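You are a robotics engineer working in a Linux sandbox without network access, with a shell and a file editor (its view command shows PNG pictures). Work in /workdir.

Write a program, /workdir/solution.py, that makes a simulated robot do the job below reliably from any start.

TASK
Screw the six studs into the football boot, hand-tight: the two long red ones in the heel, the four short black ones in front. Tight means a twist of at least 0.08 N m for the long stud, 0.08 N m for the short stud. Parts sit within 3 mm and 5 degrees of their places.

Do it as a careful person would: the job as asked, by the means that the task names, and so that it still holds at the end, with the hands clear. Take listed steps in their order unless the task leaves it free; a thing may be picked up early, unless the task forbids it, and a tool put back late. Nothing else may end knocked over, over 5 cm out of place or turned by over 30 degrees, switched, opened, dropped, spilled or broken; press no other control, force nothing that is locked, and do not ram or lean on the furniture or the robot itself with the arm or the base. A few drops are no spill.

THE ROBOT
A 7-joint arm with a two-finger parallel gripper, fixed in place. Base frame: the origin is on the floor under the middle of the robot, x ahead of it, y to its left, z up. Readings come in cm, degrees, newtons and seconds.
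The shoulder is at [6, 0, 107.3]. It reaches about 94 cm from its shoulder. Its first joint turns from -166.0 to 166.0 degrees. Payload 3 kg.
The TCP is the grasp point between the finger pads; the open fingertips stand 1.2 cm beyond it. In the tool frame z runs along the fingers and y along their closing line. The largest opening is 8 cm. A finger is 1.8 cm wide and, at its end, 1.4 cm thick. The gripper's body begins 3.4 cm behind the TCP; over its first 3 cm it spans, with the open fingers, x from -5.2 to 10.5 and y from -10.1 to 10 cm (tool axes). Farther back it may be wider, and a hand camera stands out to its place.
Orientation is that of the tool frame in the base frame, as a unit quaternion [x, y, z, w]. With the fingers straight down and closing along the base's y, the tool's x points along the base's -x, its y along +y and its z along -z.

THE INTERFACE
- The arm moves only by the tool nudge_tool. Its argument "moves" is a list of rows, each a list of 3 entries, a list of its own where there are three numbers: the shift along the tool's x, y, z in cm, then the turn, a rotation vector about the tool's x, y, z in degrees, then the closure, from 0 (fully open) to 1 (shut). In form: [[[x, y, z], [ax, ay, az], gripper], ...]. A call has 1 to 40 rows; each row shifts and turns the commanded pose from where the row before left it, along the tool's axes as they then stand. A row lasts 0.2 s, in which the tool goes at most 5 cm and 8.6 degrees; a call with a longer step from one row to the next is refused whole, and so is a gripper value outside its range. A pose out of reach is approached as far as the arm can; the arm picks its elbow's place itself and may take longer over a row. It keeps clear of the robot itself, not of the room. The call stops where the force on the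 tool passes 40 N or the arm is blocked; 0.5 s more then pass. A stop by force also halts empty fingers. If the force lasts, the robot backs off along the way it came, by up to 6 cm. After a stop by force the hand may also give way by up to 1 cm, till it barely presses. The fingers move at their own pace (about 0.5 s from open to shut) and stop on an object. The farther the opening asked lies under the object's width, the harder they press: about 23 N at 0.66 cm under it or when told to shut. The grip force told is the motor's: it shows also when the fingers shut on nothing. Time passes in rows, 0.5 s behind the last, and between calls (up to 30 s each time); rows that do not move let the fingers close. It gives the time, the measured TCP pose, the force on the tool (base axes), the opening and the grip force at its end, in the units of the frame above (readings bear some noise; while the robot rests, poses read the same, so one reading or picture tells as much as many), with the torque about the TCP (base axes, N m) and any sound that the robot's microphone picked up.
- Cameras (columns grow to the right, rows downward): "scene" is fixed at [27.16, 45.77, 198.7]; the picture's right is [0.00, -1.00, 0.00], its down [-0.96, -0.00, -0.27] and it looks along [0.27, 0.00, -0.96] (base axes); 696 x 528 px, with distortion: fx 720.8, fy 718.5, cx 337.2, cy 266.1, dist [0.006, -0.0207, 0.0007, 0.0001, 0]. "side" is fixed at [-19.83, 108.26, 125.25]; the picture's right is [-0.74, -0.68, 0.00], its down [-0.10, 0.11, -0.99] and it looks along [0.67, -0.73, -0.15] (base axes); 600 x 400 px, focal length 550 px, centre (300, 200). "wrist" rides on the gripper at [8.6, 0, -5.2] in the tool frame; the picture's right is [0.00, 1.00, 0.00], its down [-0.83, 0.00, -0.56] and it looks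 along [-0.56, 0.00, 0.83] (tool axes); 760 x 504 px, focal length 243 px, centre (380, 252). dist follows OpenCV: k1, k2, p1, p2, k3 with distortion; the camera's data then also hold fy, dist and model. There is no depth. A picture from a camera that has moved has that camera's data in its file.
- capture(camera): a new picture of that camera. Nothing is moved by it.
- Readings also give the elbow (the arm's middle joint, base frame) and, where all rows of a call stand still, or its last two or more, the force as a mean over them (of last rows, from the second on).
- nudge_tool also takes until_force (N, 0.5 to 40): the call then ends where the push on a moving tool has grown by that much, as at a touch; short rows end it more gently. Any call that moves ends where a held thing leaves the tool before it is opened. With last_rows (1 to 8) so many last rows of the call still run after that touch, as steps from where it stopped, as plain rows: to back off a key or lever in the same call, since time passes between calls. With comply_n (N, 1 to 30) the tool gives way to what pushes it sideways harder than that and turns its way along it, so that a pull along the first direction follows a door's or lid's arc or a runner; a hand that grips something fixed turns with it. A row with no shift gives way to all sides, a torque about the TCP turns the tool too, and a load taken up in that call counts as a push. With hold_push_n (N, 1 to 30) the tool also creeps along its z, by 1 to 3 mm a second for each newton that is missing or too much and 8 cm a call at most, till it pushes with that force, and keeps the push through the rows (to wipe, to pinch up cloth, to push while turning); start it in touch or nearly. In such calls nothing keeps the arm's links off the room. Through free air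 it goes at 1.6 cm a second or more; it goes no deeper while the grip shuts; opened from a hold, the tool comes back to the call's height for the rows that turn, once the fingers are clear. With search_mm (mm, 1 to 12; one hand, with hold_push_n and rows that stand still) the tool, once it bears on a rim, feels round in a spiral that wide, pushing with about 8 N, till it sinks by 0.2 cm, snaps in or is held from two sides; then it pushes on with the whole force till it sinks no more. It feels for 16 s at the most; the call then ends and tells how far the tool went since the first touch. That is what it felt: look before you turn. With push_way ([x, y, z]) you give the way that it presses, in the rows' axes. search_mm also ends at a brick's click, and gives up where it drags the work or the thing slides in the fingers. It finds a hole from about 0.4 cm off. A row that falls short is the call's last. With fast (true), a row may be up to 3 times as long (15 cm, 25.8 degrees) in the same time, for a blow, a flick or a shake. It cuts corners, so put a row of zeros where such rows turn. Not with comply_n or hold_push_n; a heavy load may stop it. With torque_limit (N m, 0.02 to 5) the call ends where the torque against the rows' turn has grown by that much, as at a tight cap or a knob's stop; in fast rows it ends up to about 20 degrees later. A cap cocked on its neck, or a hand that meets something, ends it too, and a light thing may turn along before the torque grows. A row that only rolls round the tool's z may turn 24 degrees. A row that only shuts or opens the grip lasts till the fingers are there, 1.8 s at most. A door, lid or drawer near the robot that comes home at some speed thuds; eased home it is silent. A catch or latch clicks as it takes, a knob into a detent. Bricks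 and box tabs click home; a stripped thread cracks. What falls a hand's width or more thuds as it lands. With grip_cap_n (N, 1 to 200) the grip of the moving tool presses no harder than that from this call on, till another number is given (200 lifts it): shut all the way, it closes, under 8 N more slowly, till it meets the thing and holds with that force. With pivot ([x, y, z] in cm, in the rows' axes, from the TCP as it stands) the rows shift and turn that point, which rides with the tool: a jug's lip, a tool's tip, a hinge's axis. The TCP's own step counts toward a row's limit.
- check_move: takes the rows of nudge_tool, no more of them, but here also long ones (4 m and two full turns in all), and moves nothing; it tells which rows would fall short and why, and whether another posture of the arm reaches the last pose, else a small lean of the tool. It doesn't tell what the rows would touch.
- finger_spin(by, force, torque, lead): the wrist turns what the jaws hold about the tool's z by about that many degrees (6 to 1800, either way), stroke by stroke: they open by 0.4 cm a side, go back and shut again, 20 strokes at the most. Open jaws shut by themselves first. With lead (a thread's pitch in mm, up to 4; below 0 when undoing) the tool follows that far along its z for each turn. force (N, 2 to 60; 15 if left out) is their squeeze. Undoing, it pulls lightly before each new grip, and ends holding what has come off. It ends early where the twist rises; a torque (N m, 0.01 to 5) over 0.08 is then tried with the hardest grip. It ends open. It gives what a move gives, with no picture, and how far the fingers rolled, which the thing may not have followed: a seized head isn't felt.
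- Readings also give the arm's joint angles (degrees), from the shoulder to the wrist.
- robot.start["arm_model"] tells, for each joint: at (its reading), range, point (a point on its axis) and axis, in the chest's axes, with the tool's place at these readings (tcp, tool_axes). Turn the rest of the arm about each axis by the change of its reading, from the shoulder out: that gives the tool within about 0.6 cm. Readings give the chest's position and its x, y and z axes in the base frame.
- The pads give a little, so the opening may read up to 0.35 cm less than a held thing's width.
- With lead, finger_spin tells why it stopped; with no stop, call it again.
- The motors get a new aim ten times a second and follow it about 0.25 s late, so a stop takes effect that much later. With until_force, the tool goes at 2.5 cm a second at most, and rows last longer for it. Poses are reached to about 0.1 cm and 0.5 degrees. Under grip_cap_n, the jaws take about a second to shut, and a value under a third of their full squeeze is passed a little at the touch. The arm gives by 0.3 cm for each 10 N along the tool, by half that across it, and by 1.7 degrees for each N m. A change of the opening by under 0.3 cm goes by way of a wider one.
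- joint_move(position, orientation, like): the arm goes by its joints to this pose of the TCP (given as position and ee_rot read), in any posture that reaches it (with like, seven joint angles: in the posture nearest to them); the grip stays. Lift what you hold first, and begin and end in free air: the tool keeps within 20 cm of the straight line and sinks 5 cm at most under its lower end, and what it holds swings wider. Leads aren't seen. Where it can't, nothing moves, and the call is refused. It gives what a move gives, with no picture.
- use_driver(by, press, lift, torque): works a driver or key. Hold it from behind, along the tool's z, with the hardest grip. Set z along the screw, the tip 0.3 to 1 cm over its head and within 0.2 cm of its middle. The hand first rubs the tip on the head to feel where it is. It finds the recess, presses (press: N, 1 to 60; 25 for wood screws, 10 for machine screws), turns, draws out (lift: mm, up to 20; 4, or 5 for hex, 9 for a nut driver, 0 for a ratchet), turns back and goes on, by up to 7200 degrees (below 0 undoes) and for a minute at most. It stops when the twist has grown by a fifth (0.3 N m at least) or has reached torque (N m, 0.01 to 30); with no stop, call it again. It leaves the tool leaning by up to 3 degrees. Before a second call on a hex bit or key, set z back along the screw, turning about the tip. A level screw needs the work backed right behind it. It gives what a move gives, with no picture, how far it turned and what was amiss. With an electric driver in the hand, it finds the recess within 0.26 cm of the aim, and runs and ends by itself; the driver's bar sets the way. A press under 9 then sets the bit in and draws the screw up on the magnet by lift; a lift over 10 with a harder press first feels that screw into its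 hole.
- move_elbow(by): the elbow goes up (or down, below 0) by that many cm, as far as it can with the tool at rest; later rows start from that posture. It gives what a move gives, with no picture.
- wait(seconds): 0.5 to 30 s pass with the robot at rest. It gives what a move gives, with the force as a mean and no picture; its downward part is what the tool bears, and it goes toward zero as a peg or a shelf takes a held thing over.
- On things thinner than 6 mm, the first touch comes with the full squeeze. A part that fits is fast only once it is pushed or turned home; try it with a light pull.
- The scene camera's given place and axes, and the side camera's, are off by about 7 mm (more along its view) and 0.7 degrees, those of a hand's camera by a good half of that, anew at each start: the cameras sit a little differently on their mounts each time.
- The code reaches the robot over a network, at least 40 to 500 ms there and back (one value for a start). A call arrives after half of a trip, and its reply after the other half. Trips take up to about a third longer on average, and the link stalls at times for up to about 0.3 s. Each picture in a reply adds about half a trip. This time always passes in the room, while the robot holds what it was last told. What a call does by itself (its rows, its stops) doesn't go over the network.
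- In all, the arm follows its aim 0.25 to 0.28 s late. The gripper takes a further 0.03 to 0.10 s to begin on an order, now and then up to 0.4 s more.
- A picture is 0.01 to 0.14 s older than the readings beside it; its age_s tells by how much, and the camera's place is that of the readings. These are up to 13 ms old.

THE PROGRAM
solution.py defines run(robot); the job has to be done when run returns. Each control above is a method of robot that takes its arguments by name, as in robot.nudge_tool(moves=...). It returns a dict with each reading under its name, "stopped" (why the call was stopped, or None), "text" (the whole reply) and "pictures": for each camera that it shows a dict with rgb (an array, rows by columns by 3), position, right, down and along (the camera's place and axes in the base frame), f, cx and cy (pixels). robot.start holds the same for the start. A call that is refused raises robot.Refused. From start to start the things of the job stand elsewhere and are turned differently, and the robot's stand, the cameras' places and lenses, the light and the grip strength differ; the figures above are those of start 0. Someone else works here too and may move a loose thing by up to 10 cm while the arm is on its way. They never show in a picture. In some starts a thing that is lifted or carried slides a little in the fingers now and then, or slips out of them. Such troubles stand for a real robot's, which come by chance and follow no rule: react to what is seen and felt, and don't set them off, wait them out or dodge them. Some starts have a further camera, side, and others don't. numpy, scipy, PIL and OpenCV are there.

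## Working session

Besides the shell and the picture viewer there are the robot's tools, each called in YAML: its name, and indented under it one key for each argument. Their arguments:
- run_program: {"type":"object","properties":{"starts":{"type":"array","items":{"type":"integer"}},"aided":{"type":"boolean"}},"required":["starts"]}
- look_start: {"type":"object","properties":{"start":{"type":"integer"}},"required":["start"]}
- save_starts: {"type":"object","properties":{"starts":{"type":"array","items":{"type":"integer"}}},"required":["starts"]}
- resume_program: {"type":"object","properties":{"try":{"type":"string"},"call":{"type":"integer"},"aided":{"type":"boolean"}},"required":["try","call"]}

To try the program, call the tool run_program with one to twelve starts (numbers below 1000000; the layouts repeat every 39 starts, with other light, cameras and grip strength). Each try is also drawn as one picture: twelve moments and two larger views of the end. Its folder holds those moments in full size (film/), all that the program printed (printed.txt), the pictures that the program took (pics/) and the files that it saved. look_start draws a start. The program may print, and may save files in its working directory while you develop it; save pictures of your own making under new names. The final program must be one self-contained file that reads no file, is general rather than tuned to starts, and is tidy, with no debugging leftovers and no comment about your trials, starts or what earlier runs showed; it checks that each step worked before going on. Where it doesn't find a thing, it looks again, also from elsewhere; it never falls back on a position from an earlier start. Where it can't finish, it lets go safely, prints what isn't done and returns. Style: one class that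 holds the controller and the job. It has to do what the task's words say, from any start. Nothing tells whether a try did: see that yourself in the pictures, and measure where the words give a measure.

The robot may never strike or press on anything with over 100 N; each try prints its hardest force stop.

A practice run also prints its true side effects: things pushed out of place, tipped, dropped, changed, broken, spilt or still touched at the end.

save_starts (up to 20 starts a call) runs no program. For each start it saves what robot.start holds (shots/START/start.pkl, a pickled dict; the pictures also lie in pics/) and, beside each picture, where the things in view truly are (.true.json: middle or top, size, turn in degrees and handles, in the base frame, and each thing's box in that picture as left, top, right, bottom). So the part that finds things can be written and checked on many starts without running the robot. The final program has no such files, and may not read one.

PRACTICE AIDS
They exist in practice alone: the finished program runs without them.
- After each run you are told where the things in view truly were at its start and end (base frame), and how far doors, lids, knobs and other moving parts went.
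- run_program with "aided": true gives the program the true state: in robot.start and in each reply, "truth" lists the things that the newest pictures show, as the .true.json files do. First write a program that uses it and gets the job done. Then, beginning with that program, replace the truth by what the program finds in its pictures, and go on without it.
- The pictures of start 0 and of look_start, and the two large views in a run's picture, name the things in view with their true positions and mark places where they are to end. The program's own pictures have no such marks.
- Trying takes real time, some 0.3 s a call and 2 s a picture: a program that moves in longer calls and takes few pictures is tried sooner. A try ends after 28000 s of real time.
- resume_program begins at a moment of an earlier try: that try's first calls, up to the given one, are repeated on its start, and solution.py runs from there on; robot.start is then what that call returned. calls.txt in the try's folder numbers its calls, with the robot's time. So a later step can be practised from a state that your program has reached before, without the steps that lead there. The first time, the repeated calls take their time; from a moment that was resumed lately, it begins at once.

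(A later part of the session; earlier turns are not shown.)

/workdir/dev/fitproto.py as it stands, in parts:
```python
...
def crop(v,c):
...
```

run_program:
  starts: [255,256,257,259,260,261,262,264,265,266,268,269]

```text
start 255: the program ran to its end; ended at 914 s after 465 calls; force stops 0; side effects: none; picture: runs/044_start255/film.png
truly, at the start (base frame, cm): long stud middle [50.4, 32.2, 90.9], turned 169.0 degrees; long stud middle [75.0, 34.4, 92.3], turned -3.0 degrees; short stud middle [38.6, 43.5, 91.0], turned 90.0 degrees; short stud middle [60.0, 35.1, 92.0], turned -3.0 degrees; short stud middle [65.0, 34.9, 92.0], turned -3.0 degrees; short stud middle [70.0, 34.6, 92.0], turned -3.0 degrees; stud block middle [62.5, 35.0, 90.8], turned -3.0 degrees
truly, at the end (base frame, cm): long stud middle [50.6, 43.1, 101.5], turned -120.0 degrees; long stud middle [50.7, 47.6, 101.5], turned 121.0 degrees; short stud middle [68.8, 47.8, 101.2], turned 158.0 degrees; short stud middle [63.0, 42.5, 101.2], turned 171.0 degrees; short stud middle [63.0, 48.3, 101.2], turned 29.0 degrees; short stud middle [68.8, 42.4, 101.2], turned 32.0 degrees; stud block middle [62.5, 35.0, 90.8], turned -3.0 degrees; leaflet middle [43.5, 62.2, 103.3], turned 2.0 degrees; soap dispenser pump middle [73.1, 76.6, 105.8], slid to -0.0 (shut 0.0, open 1.3)
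truly, parts that move: soap dispenser pump slides from 0 (shut) to 13 (open) mm: -0 at the start, -0 to -0 on the way, -0 at the end; right shoe cupboard door turns from 0 (shut) to 108 (open) degrees: 0 at the start, 0 to 0 on the way, 0 at the end; left shoe cupboard door turns from 0 (shut) to 108 (open) degrees: 0 at the start, 0 to 0 on the way, 0 at the end
The near heel stud is in and tight.
The far heel stud is in and tight.
The near middle stud is in and tight.
The far middle stud is in and tight.
The near toe stud is in and tight.
The far toe stud is in and tight.
All six studs are in and tight.

start 256: the program ran to its end; ended at 1069 s after 429 calls; force stops 0; side effects: none; picture: runs/044_start256/film.png
truly, at the start (base frame, cm): long stud middle [51.0, 39.2, 92.3], turned -95.0 degrees; long stud middle [49.2, 19.3, 92.3], turned -95.0 degrees; short stud middle [50.9, 48.4, 90.9], turned -20.0 degrees; short stud middle [50.6, 34.2, 92.0], turned -95.0 degrees; short stud middle [50.1, 29.2, 92.0], turned -95.0 degrees; short stud middle [49.6, 24.2, 92.0], turned -95.0 degrees; stud block middle [50.3, 31.7, 90.8], turned -95.0 degrees
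truly, at the end (base frame, cm): long stud middle [62.6, 39.4, 101.5], turned 91.0 degrees; long stud middle [58.1, 39.4, 101.5], turned 113.0 degrees; short stud middle [57.5, 27.0, 101.2], turned 162.0 degrees; short stud middle [63.3, 27.0, 101.2], turned -79.0 degrees; short stud middle [62.8, 21.2, 101.2], turned 136.0 degrees; short stud middle [57.4, 21.2, 101.2], turned 90.0 degrees; stud block middle [50.3, 31.7, 90.8], turned -95.0 degrees; leaflet middle [79.2, 52.2, 103.3], turned -95.0 degrees; soap dispenser pump middle [91.6, 16.9, 105.8], slid to -0.0 (shut 0.0, open 1.3)
truly, parts that move: soap dispenser pump slides from 0 (shut) to 13 (open) mm: -0 at the start, -0 to -0 on the way, -0 at the end; right shoe cupboard door turns from 0 (shut) to 108 (open) degrees: 0 at the start, 0 to 0 on the way, 0 at the end; left shoe cupboard door turns from 0 (shut) to 108 (open) degrees: 0 at the start, 0 to 0 on the way, 0 at the end
The near heel stud is in and tight.
The far heel stud is in and tight.
The near middle stud is in and tight.
The far middle stud is in and tight.
The near toe stud is in and tight.
The far toe stud is in and tight.
All six studs are in and tight.

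start 257: the program ran to its end; ended at 990 s after 451 calls; force stops 0; side effects: none; picture: runs/044_start257/film.png
truly, at the start (base frame, cm): long stud middle [61.2, 31.2, 92.3], turned -91.0 degrees; long stud middle [61.0, 11.2, 92.3], turned -91.0 degrees; short stud middle [62.4, 46.6, 91.0], turned 163.0 degrees; short stud middle [61.1, 26.2, 92.0], turned -91.0 degrees; short stud middle [61.1, 21.2, 92.0], turned -91.0 degrees; short stud middle [61.0, 16.2, 92.0], turned -91.0 degrees; stud block middle [61.1, 23.7, 90.8], turned -91.0 degrees
truly, at the end (base frame, cm): long stud middle [72.6, 34.3, 101.5], turned -50.0 degrees; long stud middle [68.1, 34.4, 101.5], turned 100.0 degrees; short stud middle [72.8, 16.2, 101.2], turned -101.0 degrees; short stud middle [67.5, 22.0, 101.2], turned -30.0 degrees; short stud middle [73.3, 22.0, 101.2], turned -70.0 degrees; short stud middle [67.4, 16.2, 101.2], turned 90.0 degrees; stud block middle [61.1, 23.7, 90.8], turned -91.0 degrees; leaflet middle [89.8, 41.6, 103.3], turned -74.0 degrees; soap dispenser pump middle [101.6, 11.9, 105.8], slid to -0.0 (shut 0.0, open 1.3)
truly, parts that move: soap dispenser pump slides from 0 (shut) to 13 (open) mm: -0 at the start, -0 to -0 on the way, -0 at the end; right shoe cupboard door turns from 0 (shut) to 108 (open) degrees: 0 at the start, 0 to 0 on the way, 0 at the end
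The near heel stud is in and tight.
The far heel stud is in and tight.
The near middle stud is in and tight.
The far middle stud is in and tight.
The near toe stud is in and tight.
At the far toe socket: the stud is not where it was
The far toe stud is in and tight.
All six studs are in and tight.

start 259: the program ran to its end; ended at 899 s after 423 calls; force stops 0; side effects: none; picture: runs/044_start259/film.png
truly, at the start (base frame, cm): long stud middle [14.3, 67.8, 91.2], turned -100.0 degrees; long stud middle [48.3, 52.0, 91.2], turned -137.0 degrees; short stud middle [13.1, 70.9, 91.0], turned -59.0 degrees; short stud middle [26.4, 58.3, 92.0], turned -45.0 degrees; short stud middle [30.0, 54.7, 92.0], turned -45.0 degrees; short stud middle [33.5, 51.2, 92.0], turned -45.0 degrees; stud block middle [28.2, 56.5, 90.8], turned -45.0 degrees
truly, at the end (base frame, cm): long stud middle [30.6, 72.1, 101.5], turned 127.0 degrees; long stud middle [27.4, 68.9, 101.5], turned -130.0 degrees; short stud middle [43.5, 59.4, 101.2], turned -170.0 degrees; short stud middle [39.7, 55.6, 101.2], turned -169.0 degrees; short stud middle [35.7, 59.7, 101.2], turned -166.0 degrees; short stud middle [39.8, 63.8, 101.2], turned 130.0 degrees; stud block middle [28.2, 56.5, 90.8], turned -45.0 degrees; leaflet middle [36.0, 89.3, 103.3], turned -47.0 degrees; soap dispenser pump middle [67.0, 76.7, 105.8], slid to -0.0 (shut 0.0, open 1.3)
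truly, parts that move: soap dispenser pump slides from 0 (shut) to 13 (open) mm: -0 at the start, -0 to -0 on the way, -0 at the end; right shoe cupboard door turns from 0 (shut) to 108 (open) degrees: 0 at the start, 0 to 0 on the way, 0 at the end
The near heel stud is in and tight.
The far heel stud is in and tight.
The near middle stud is in and tight.
The far middle stud is in and tight.
The near toe stud is in and tight.
The far toe stud is in and tight.
All six studs are in and tight.

start 260: the program ran to its end; ended at 832 s after 390 calls; force stops 0; side effects: none; picture: runs/044_start260/film.png
truly, at the start (base frame, cm): long stud middle [58.1, 39.7, 92.3], turned -104.0 degrees; long stud middle [55.6, 13.0, 91.2], turned 114.0 degrees; short stud middle [59.3, 44.6, 92.0], turned -104.0 degrees; short stud middle [56.9, 34.9, 92.0], turned -104.0 degrees; short stud middle [55.7, 30.0, 92.0], turned -104.0 degrees; short stud middle [54.4, 25.2, 92.0], turned -104.0 degrees
truly, at the end (base frame, cm): long stud middle [63.1, 29.3, 101.5], turned 160.0 degrees; long stud middle [67.6, 29.3, 101.5], turned -19.0 degrees; short stud middle [67.8, 11.2, 101.2], turned -40.0 degrees; short stud middle [62.4, 11.2, 101.2], turned 126.0 degrees; short stud middle [68.3, 16.9, 101.2], turned 90.0 degrees; short stud middle [62.5, 16.9, 101.2], turned 90.0 degrees; stud block middle [56.3, 32.4, 90.8], turned -104.0 degrees; leaflet middle [85.1, 44.1, 103.3], turned -82.0 degrees; soap dispenser pump middle [96.6, 6.8, 105.8], slid to -0.0 (shut 0.0, open 1.3)
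truly, parts that move: soap dispenser pump slides from 0 (shut) to 13 (open) mm: -0 at the start, -0 to -0 on the way, -0 at the end; right shoe cupboard door turns from 0 (shut) to 108 (open) degrees: 0 at the start, 0 to 0 on the way, 0 at the end
The near heel stud is in and tight.
The far heel stud is in and tight.
The near middle stud is in and tight.
The far middle stud is in and tight.
The near toe stud is in and tight.
The far toe stud is in and tight.
All six studs are in and tight.

start 261: the program ran to its end; ended at 995 s after 471 calls; force stops 0; side effects: none; picture: runs/044_start261/film.png
truly, at the start (base frame, cm): long stud middle [17.0, 60.2, 92.3], turned 0.0 degrees; long stud middle [42.4, 60.4, 91.2], turned -88.0 degrees; short stud middle [6.3, 68.6, 91.0], turned -122.0 degrees; short stud middle [22.0, 60.3, 92.0], turned 0.0 degrees; short stud middle [27.0, 60.3, 92.0], turned 0.0 degrees; short stud middle [32.0, 60.3, 92.0], turned 0.0 degrees
truly, at the end (base frame, cm): long stud middle [15.7, 68.1, 101.5], turned -152.0 degrees; long stud middle [15.7, 72.6, 101.5], turned 79.0 degrees; short stud middle [33.8, 72.8, 101.2], turned 30.0 degrees; short stud middle [28.0, 73.3, 101.2], turned 120.0 degrees; short stud middle [33.8, 67.4, 101.2], turned -176.0 degrees; short stud middle [28.0, 67.5, 101.2], turned 140.0 degrees; stud block middle [24.5, 60.3, 90.8], turned 0.0 degrees; leaflet middle [11.2, 88.6, 103.3], turned -4.0 degrees; soap dispenser pump middle [38.2, 101.6, 105.8], slid to -0.0 (shut 0.0, open 1.3)
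truly, parts that move: soap dispenser pump slides from 0 (shut) to 13 (open) mm: -0 at the start, -0 to -0 on the way, -0 at the end; right shoe cupboard door turns from 0 (shut) to 108 (open) degrees: 0 at the start, 0 to 0 on the way, 0 at the end
At the near heel socket: the stud is not where it was
At the near heel socket: the stud is not where it was
The near heel stud is in and tight.
The far heel stud is in and tight.
The near middle stud is in and tight.
The far middle stud is in and tight.
The near toe stud is in and tight.
The far toe stud is in and tight.
All six studs are in and tight.

start 262: the program ran to its end; ended at 1013 s after 494 calls; force stops 0; side effects: none; picture: runs/044_start262/film.png
truly, at the start (base frame, cm): long stud middle [48.9, 45.0, 92.3], turned -85.0 degrees; long stud middle [63.0, 18.7, 91.2], turned -89.0 degrees; short stud middle [52.1, 56.0, 91.0], turned -82.0 degrees; short stud middle [49.4, 40.0, 92.0], turned -85.0 degrees; short stud middle [49.8, 35.0, 92.0], turned -85.0 degrees; short stud middle [50.3, 30.1, 92.0], turned -85.0 degrees; stud block middle [49.6, 37.5, 90.8], turned -85.0 degrees
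truly, at the end (base frame, cm): long stud middle [62.6, 44.4, 101.5], turned 170.0 degrees; long stud middle [58.1, 44.3, 101.5], turned 118.0 degrees; short stud middle [62.8, 26.2, 101.2], turned 149.0 degrees; short stud middle [63.3, 32.0, 101.2], turned 150.0 degrees; short stud middle [57.5, 32.0, 101.2], turned 158.0 degrees; short stud middle [57.4, 26.2, 101.2], turned 140.0 degrees; stud block middle [49.6, 37.5, 90.8], turned -85.0 degrees; leaflet middle [83.5, 56.3, 103.3], turned -104.0 degrees; soap dispenser pump middle [91.6, 21.9, 105.8], slid to -0.0 (shut 0.0, open 1.3)
truly, parts that move: soap dispenser pump slides from 0 (shut) to 13 (open) mm: -0 at the start, -0 to -0 on the way, -0 at the end; right shoe cupboard door turns from 0 (shut) to 108 (open) degrees: 0 at the start, 0 to 0 on the way, 0 at the end
At the near heel socket: the stud is not where it was
The near heel stud is in and tight.
The far heel stud is in and tight.
The near middle stud is in and tight.
The far middle stud is in and tight.
The near toe stud is in and tight.
The far toe stud is in and tight.
All six studs are in and tight.

start 264: the program ran to its end; ended at 921 s after 447 calls; force stops 0; side effects: none; picture: runs/044_start264/film.png
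truly, at the start (base frame, cm): long stud middle [55.8, 29.4, 92.3], turned -89.0 degrees; long stud middle [60.9, 2.9, 91.2], turned -28.0 degrees; short stud middle [55.5, 40.2, 91.0], turned 142.0 degrees; short stud middle [56.0, 24.4, 92.0], turned -89.0 degrees; short stud middle [56.1, 19.4, 92.0], turned -89.0 degrees; short stud middle [56.2, 14.4, 92.0], turned -89.0 degrees; stud block middle [56.0, 21.9, 90.8], turned -89.0 degrees
truly, at the end (base frame, cm): long stud middle [67.6, 29.3, 101.5], turned 160.0 degrees; long stud middle [63.1, 29.3, 101.5], turned 102.0 degrees; short stud middle [62.5, 16.9, 101.2], turned -119.0 degrees; short stud middle [62.4, 11.2, 101.2], turned 140.0 degrees; short stud middle [68.3, 16.9, 101.2], turned 167.0 degrees; short stud middle [67.8, 11.2, 101.2], turned 88.0 degrees; stud block middle [56.0, 21.9, 90.8], turned -89.0 degrees; leaflet middle [86.2, 38.7, 103.3], turned -89.0 degrees; soap dispenser pump middle [96.6, 6.8, 105.8], slid to -0.0 (shut 0.0, open 1.3)
truly, parts that move: soap dispenser pump slides from 0 (shut) to 13 (open) mm: -0 at the start, -0 to -0 on the way, -0 at the end; right shoe cupboard door turns from 0 (shut) to 108 (open) degrees: 0 at the start, 0 to 0 on the way, 0 at the end; left shoe cupboard door turns from 0 (shut) to 108 (open) degrees: 0 at the start, 0 to 0 on the way, 0 at the end
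The near heel stud is in and tight.
The far heel stud is in and tight.
The near middle stud is in and tight.
The far middle stud is in and tight.
The near toe stud is in and tight.
The far toe stud is in and tight.
All six studs are in and tight.

start 265: the program ran to its end; ended at 891 s after 367 calls; force stops 0; side effects: none; picture: runs/044_start265/film.png
truly, at the start (base frame, cm): long stud middle [55.3, 33.7, 92.3], turned -44.0 degrees; long stud middle [69.7, 19.8, 92.3], turned -44.0 degrees; short stud middle [54.5, 53.7, 91.0], turned 82.0 degrees; short stud middle [58.9, 30.2, 92.0], turned -44.0 degrees; short stud middle [62.5, 26.7, 92.0], turned -44.0 degrees; short stud middle [66.1, 23.2, 92.0], turned -44.0 degrees; stud block middle [60.7, 28.5, 90.8], turned -44.0 degrees
truly, at the end (base frame, cm): long stud middle [62.4, 47.4, 101.5], turned 170.0 degrees; long stud middle [59.2, 44.2, 101.5], turned 110.0 degrees; short stud middle [67.5, 35.0, 101.2], turned -19.0 degrees; short stud middle [71.6, 30.8, 101.2], turned 160.0 degrees; short stud middle [71.6, 39.1, 101.2], turned 162.0 degrees; short stud middle [75.4, 34.6, 101.2], turned 100.0 degrees; stud block middle [60.7, 28.5, 90.8], turned -44.0 degrees; leaflet middle [76.0, 67.6, 103.3], turned -39.0 degrees; soap dispenser pump middle [98.8, 51.9, 105.8], slid to -0.0 (shut 0.0, open 1.3)
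truly, parts that move: soap dispenser pump slides from 0 (shut) to 13 (open) mm: -0 at the start, -0 to -0 on the way, -0 at the end; right shoe cupboard door turns from 0 (shut) to 108 (open) degrees: 0 at the start, 0 to 0 on the way, 0 at the end
The near heel stud is in and tight.
The far heel stud is in and tight.
The near middle stud is in and tight.
The far middle stud is in and tight.
The near toe stud is in and tight.
The far toe stud is in and tight.
All six studs are in and tight.

start 266: the program ran to its end; ended at 927 s after 428 calls; force stops 0; side effects: none; picture: runs/044_start266/film.png
truly, at the start (base frame, cm): long stud middle [19.6, 58.4, 92.3], turned -43.0 degrees; long stud middle [35.3, 38.9, 91.2], turned -159.0 degrees; short stud middle [9.7, 68.7, 91.0], turned -93.0 degrees; short stud middle [23.2, 55.0, 92.0], turned -43.0 degrees; short stud middle [26.9, 51.5, 92.0], turned -43.0 degrees; short stud middle [30.5, 48.1, 92.0], turned -43.0 degrees; stud block middle [25.1, 53.3, 90.8], turned -43.0 degrees
truly, at the end (base frame, cm): long stud middle [27.1, 68.6, 101.5], turned -180.0 degrees; long stud middle [23.9, 65.4, 101.5], turned -100.0 degrees; short stud middle [40.0, 55.9, 101.2], turned 7.0 degrees; short stud middle [32.2, 56.2, 101.2], turned -161.0 degrees; short stud middle [36.3, 60.3, 101.2], turned 106.0 degrees; short stud middle [36.2, 52.1, 101.2], turned 154.0 degrees; stud block middle [25.1, 53.2, 90.8], turned -43.0 degrees; leaflet middle [35.8, 89.0, 103.3], turned -43.0 degrees; soap dispenser pump middle [63.5, 73.2, 105.8], slid to -0.0 (shut 0.0, open 1.3)
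truly, parts that move: soap dispenser pump slides from 0 (shut) to 13 (open) mm: -0 at the start, -0 to -0 on the way, -0 at the end; right shoe cupboard door turns from 0 (shut) to 108 (open) degrees: 0 at the start, 0 to 0 on the way, 0 at the end
The near heel stud is in and tight.
The far heel stud is in and tight.
The near middle stud is in and tight.
The far middle stud is in and tight.
The near toe stud is in and tight.
The far toe stud is in and tight.
All six studs are in and tight.

start 268: the program ran to its end; ended at 1001 s after 452 calls; force stops 0; side effects: none; picture: runs/044_start268/film.png
truly, at the start (base frame, cm): long stud middle [18.9, 57.3, 92.3], turned -40.0 degrees; long stud middle [37.8, 42.4, 90.9], turned 69.0 degrees; short stud middle [15.0, 60.5, 92.0], turned -40.0 degrees; short stud middle [22.7, 54.1, 92.0], turned -40.0 degrees; short stud middle [26.5, 50.8, 92.0], turned -40.0 degrees; short stud middle [30.4, 47.6, 92.0], turned -40.0 degrees
truly, at the end (base frame, cm): long stud middle [23.8, 65.4, 101.5], turned -159.0 degrees; long stud middle [27.1, 68.6, 101.5], turned -115.0 degrees; short stud middle [36.2, 52.1, 101.2], turned -169.0 degrees; short stud middle [32.2, 56.2, 101.2], turned -159.0 degrees; short stud middle [36.3, 60.3, 101.2], turned -169.0 degrees; short stud middle [40.0, 55.9, 101.2], turned 131.0 degrees; stud block middle [24.6, 52.5, 90.8], turned -40.0 degrees; leaflet middle [33.1, 85.5, 103.3], turned -47.0 degrees; soap dispenser pump middle [63.4, 73.2, 105.8], slid to -0.0 (shut 0.0, open 1.3)
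truly, parts that move: soap dispenser pump slides from 0 (shut) to 13 (open) mm: -0 at the start, -0 to -0 on the way, -0 at the end; right shoe cupboard door turns from 0 (shut) to 108 (open) degrees: 0 at the start, 0 to 0 on the way, 0 at the end; left shoe cupboard door turns from 0 (shut) to 108 (open) degrees: 0 at the start, 0 to 0 on the way, 0 at the end
At the near heel socket: the stud is not where it was
The near heel stud is in and tight.
At the far heel socket: the stud is not where it was
The far heel stud is in and tight.
The near middle stud is in and tight.
The far middle stud is in and tight.
The near toe stud is in and tight.
The far toe stud is in and tight.
All six studs are in and tight.

start 269: the program ran to its end; ended at 840 s after 420 calls; force stops 0; side effects: none; picture: runs/044_start269/film.png
truly, at the start (base frame, cm): long stud middle [16.0, 53.3, 92.3], turned -45.0 degrees; long stud middle [30.0, 39.1, 92.3], turned -45.0 degrees; short stud middle [10.9, 76.7, 91.0], turned 27.0 degrees; short stud middle [19.5, 49.8, 92.0], turned -45.0 degrees; short stud middle [23.0, 46.2, 92.0], turned -45.0 degrees; short stud middle [26.5, 42.6, 92.0], turned -45.0 degrees
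truly, at the end (base frame, cm): long stud middle [23.5, 65.0, 101.5], turned -170.0 degrees; long stud middle [20.3, 61.8, 101.5], turned 139.0 degrees; short stud middle [36.5, 52.3, 101.2], turned -111.0 degrees; short stud middle [28.7, 52.7, 101.2], turned 151.0 degrees; short stud middle [32.7, 48.5, 101.2], turned 140.0 degrees; short stud middle [32.8, 56.8, 101.2], turned 130.0 degrees; stud block middle [21.2, 48.0, 90.8], turned -45.0 degrees; leaflet middle [32.2, 84.4, 103.3], turned -32.0 degrees; soap dispenser pump middle [59.9, 69.6, 105.8], slid to -0.0 (shut 0.0, open 1.3)
truly, parts that move: soap dispenser pump slides from 0 (shut) to 13 (open) mm: -0 at the start, -0 to -0 on the way, -0 at the end; right shoe cupboard door turns from 0 (shut) to 108 (open) degrees: 0 at the start, 0 to 0 on the way, 0 at the end
The near heel stud is in and tight.
The far heel stud is in and tight.
The near middle stud is in and tight.
The far middle stud is in and tight.
The near toe stud is in and tight.
The far toe stud is in and tight.
All six studs are in and tight.
```

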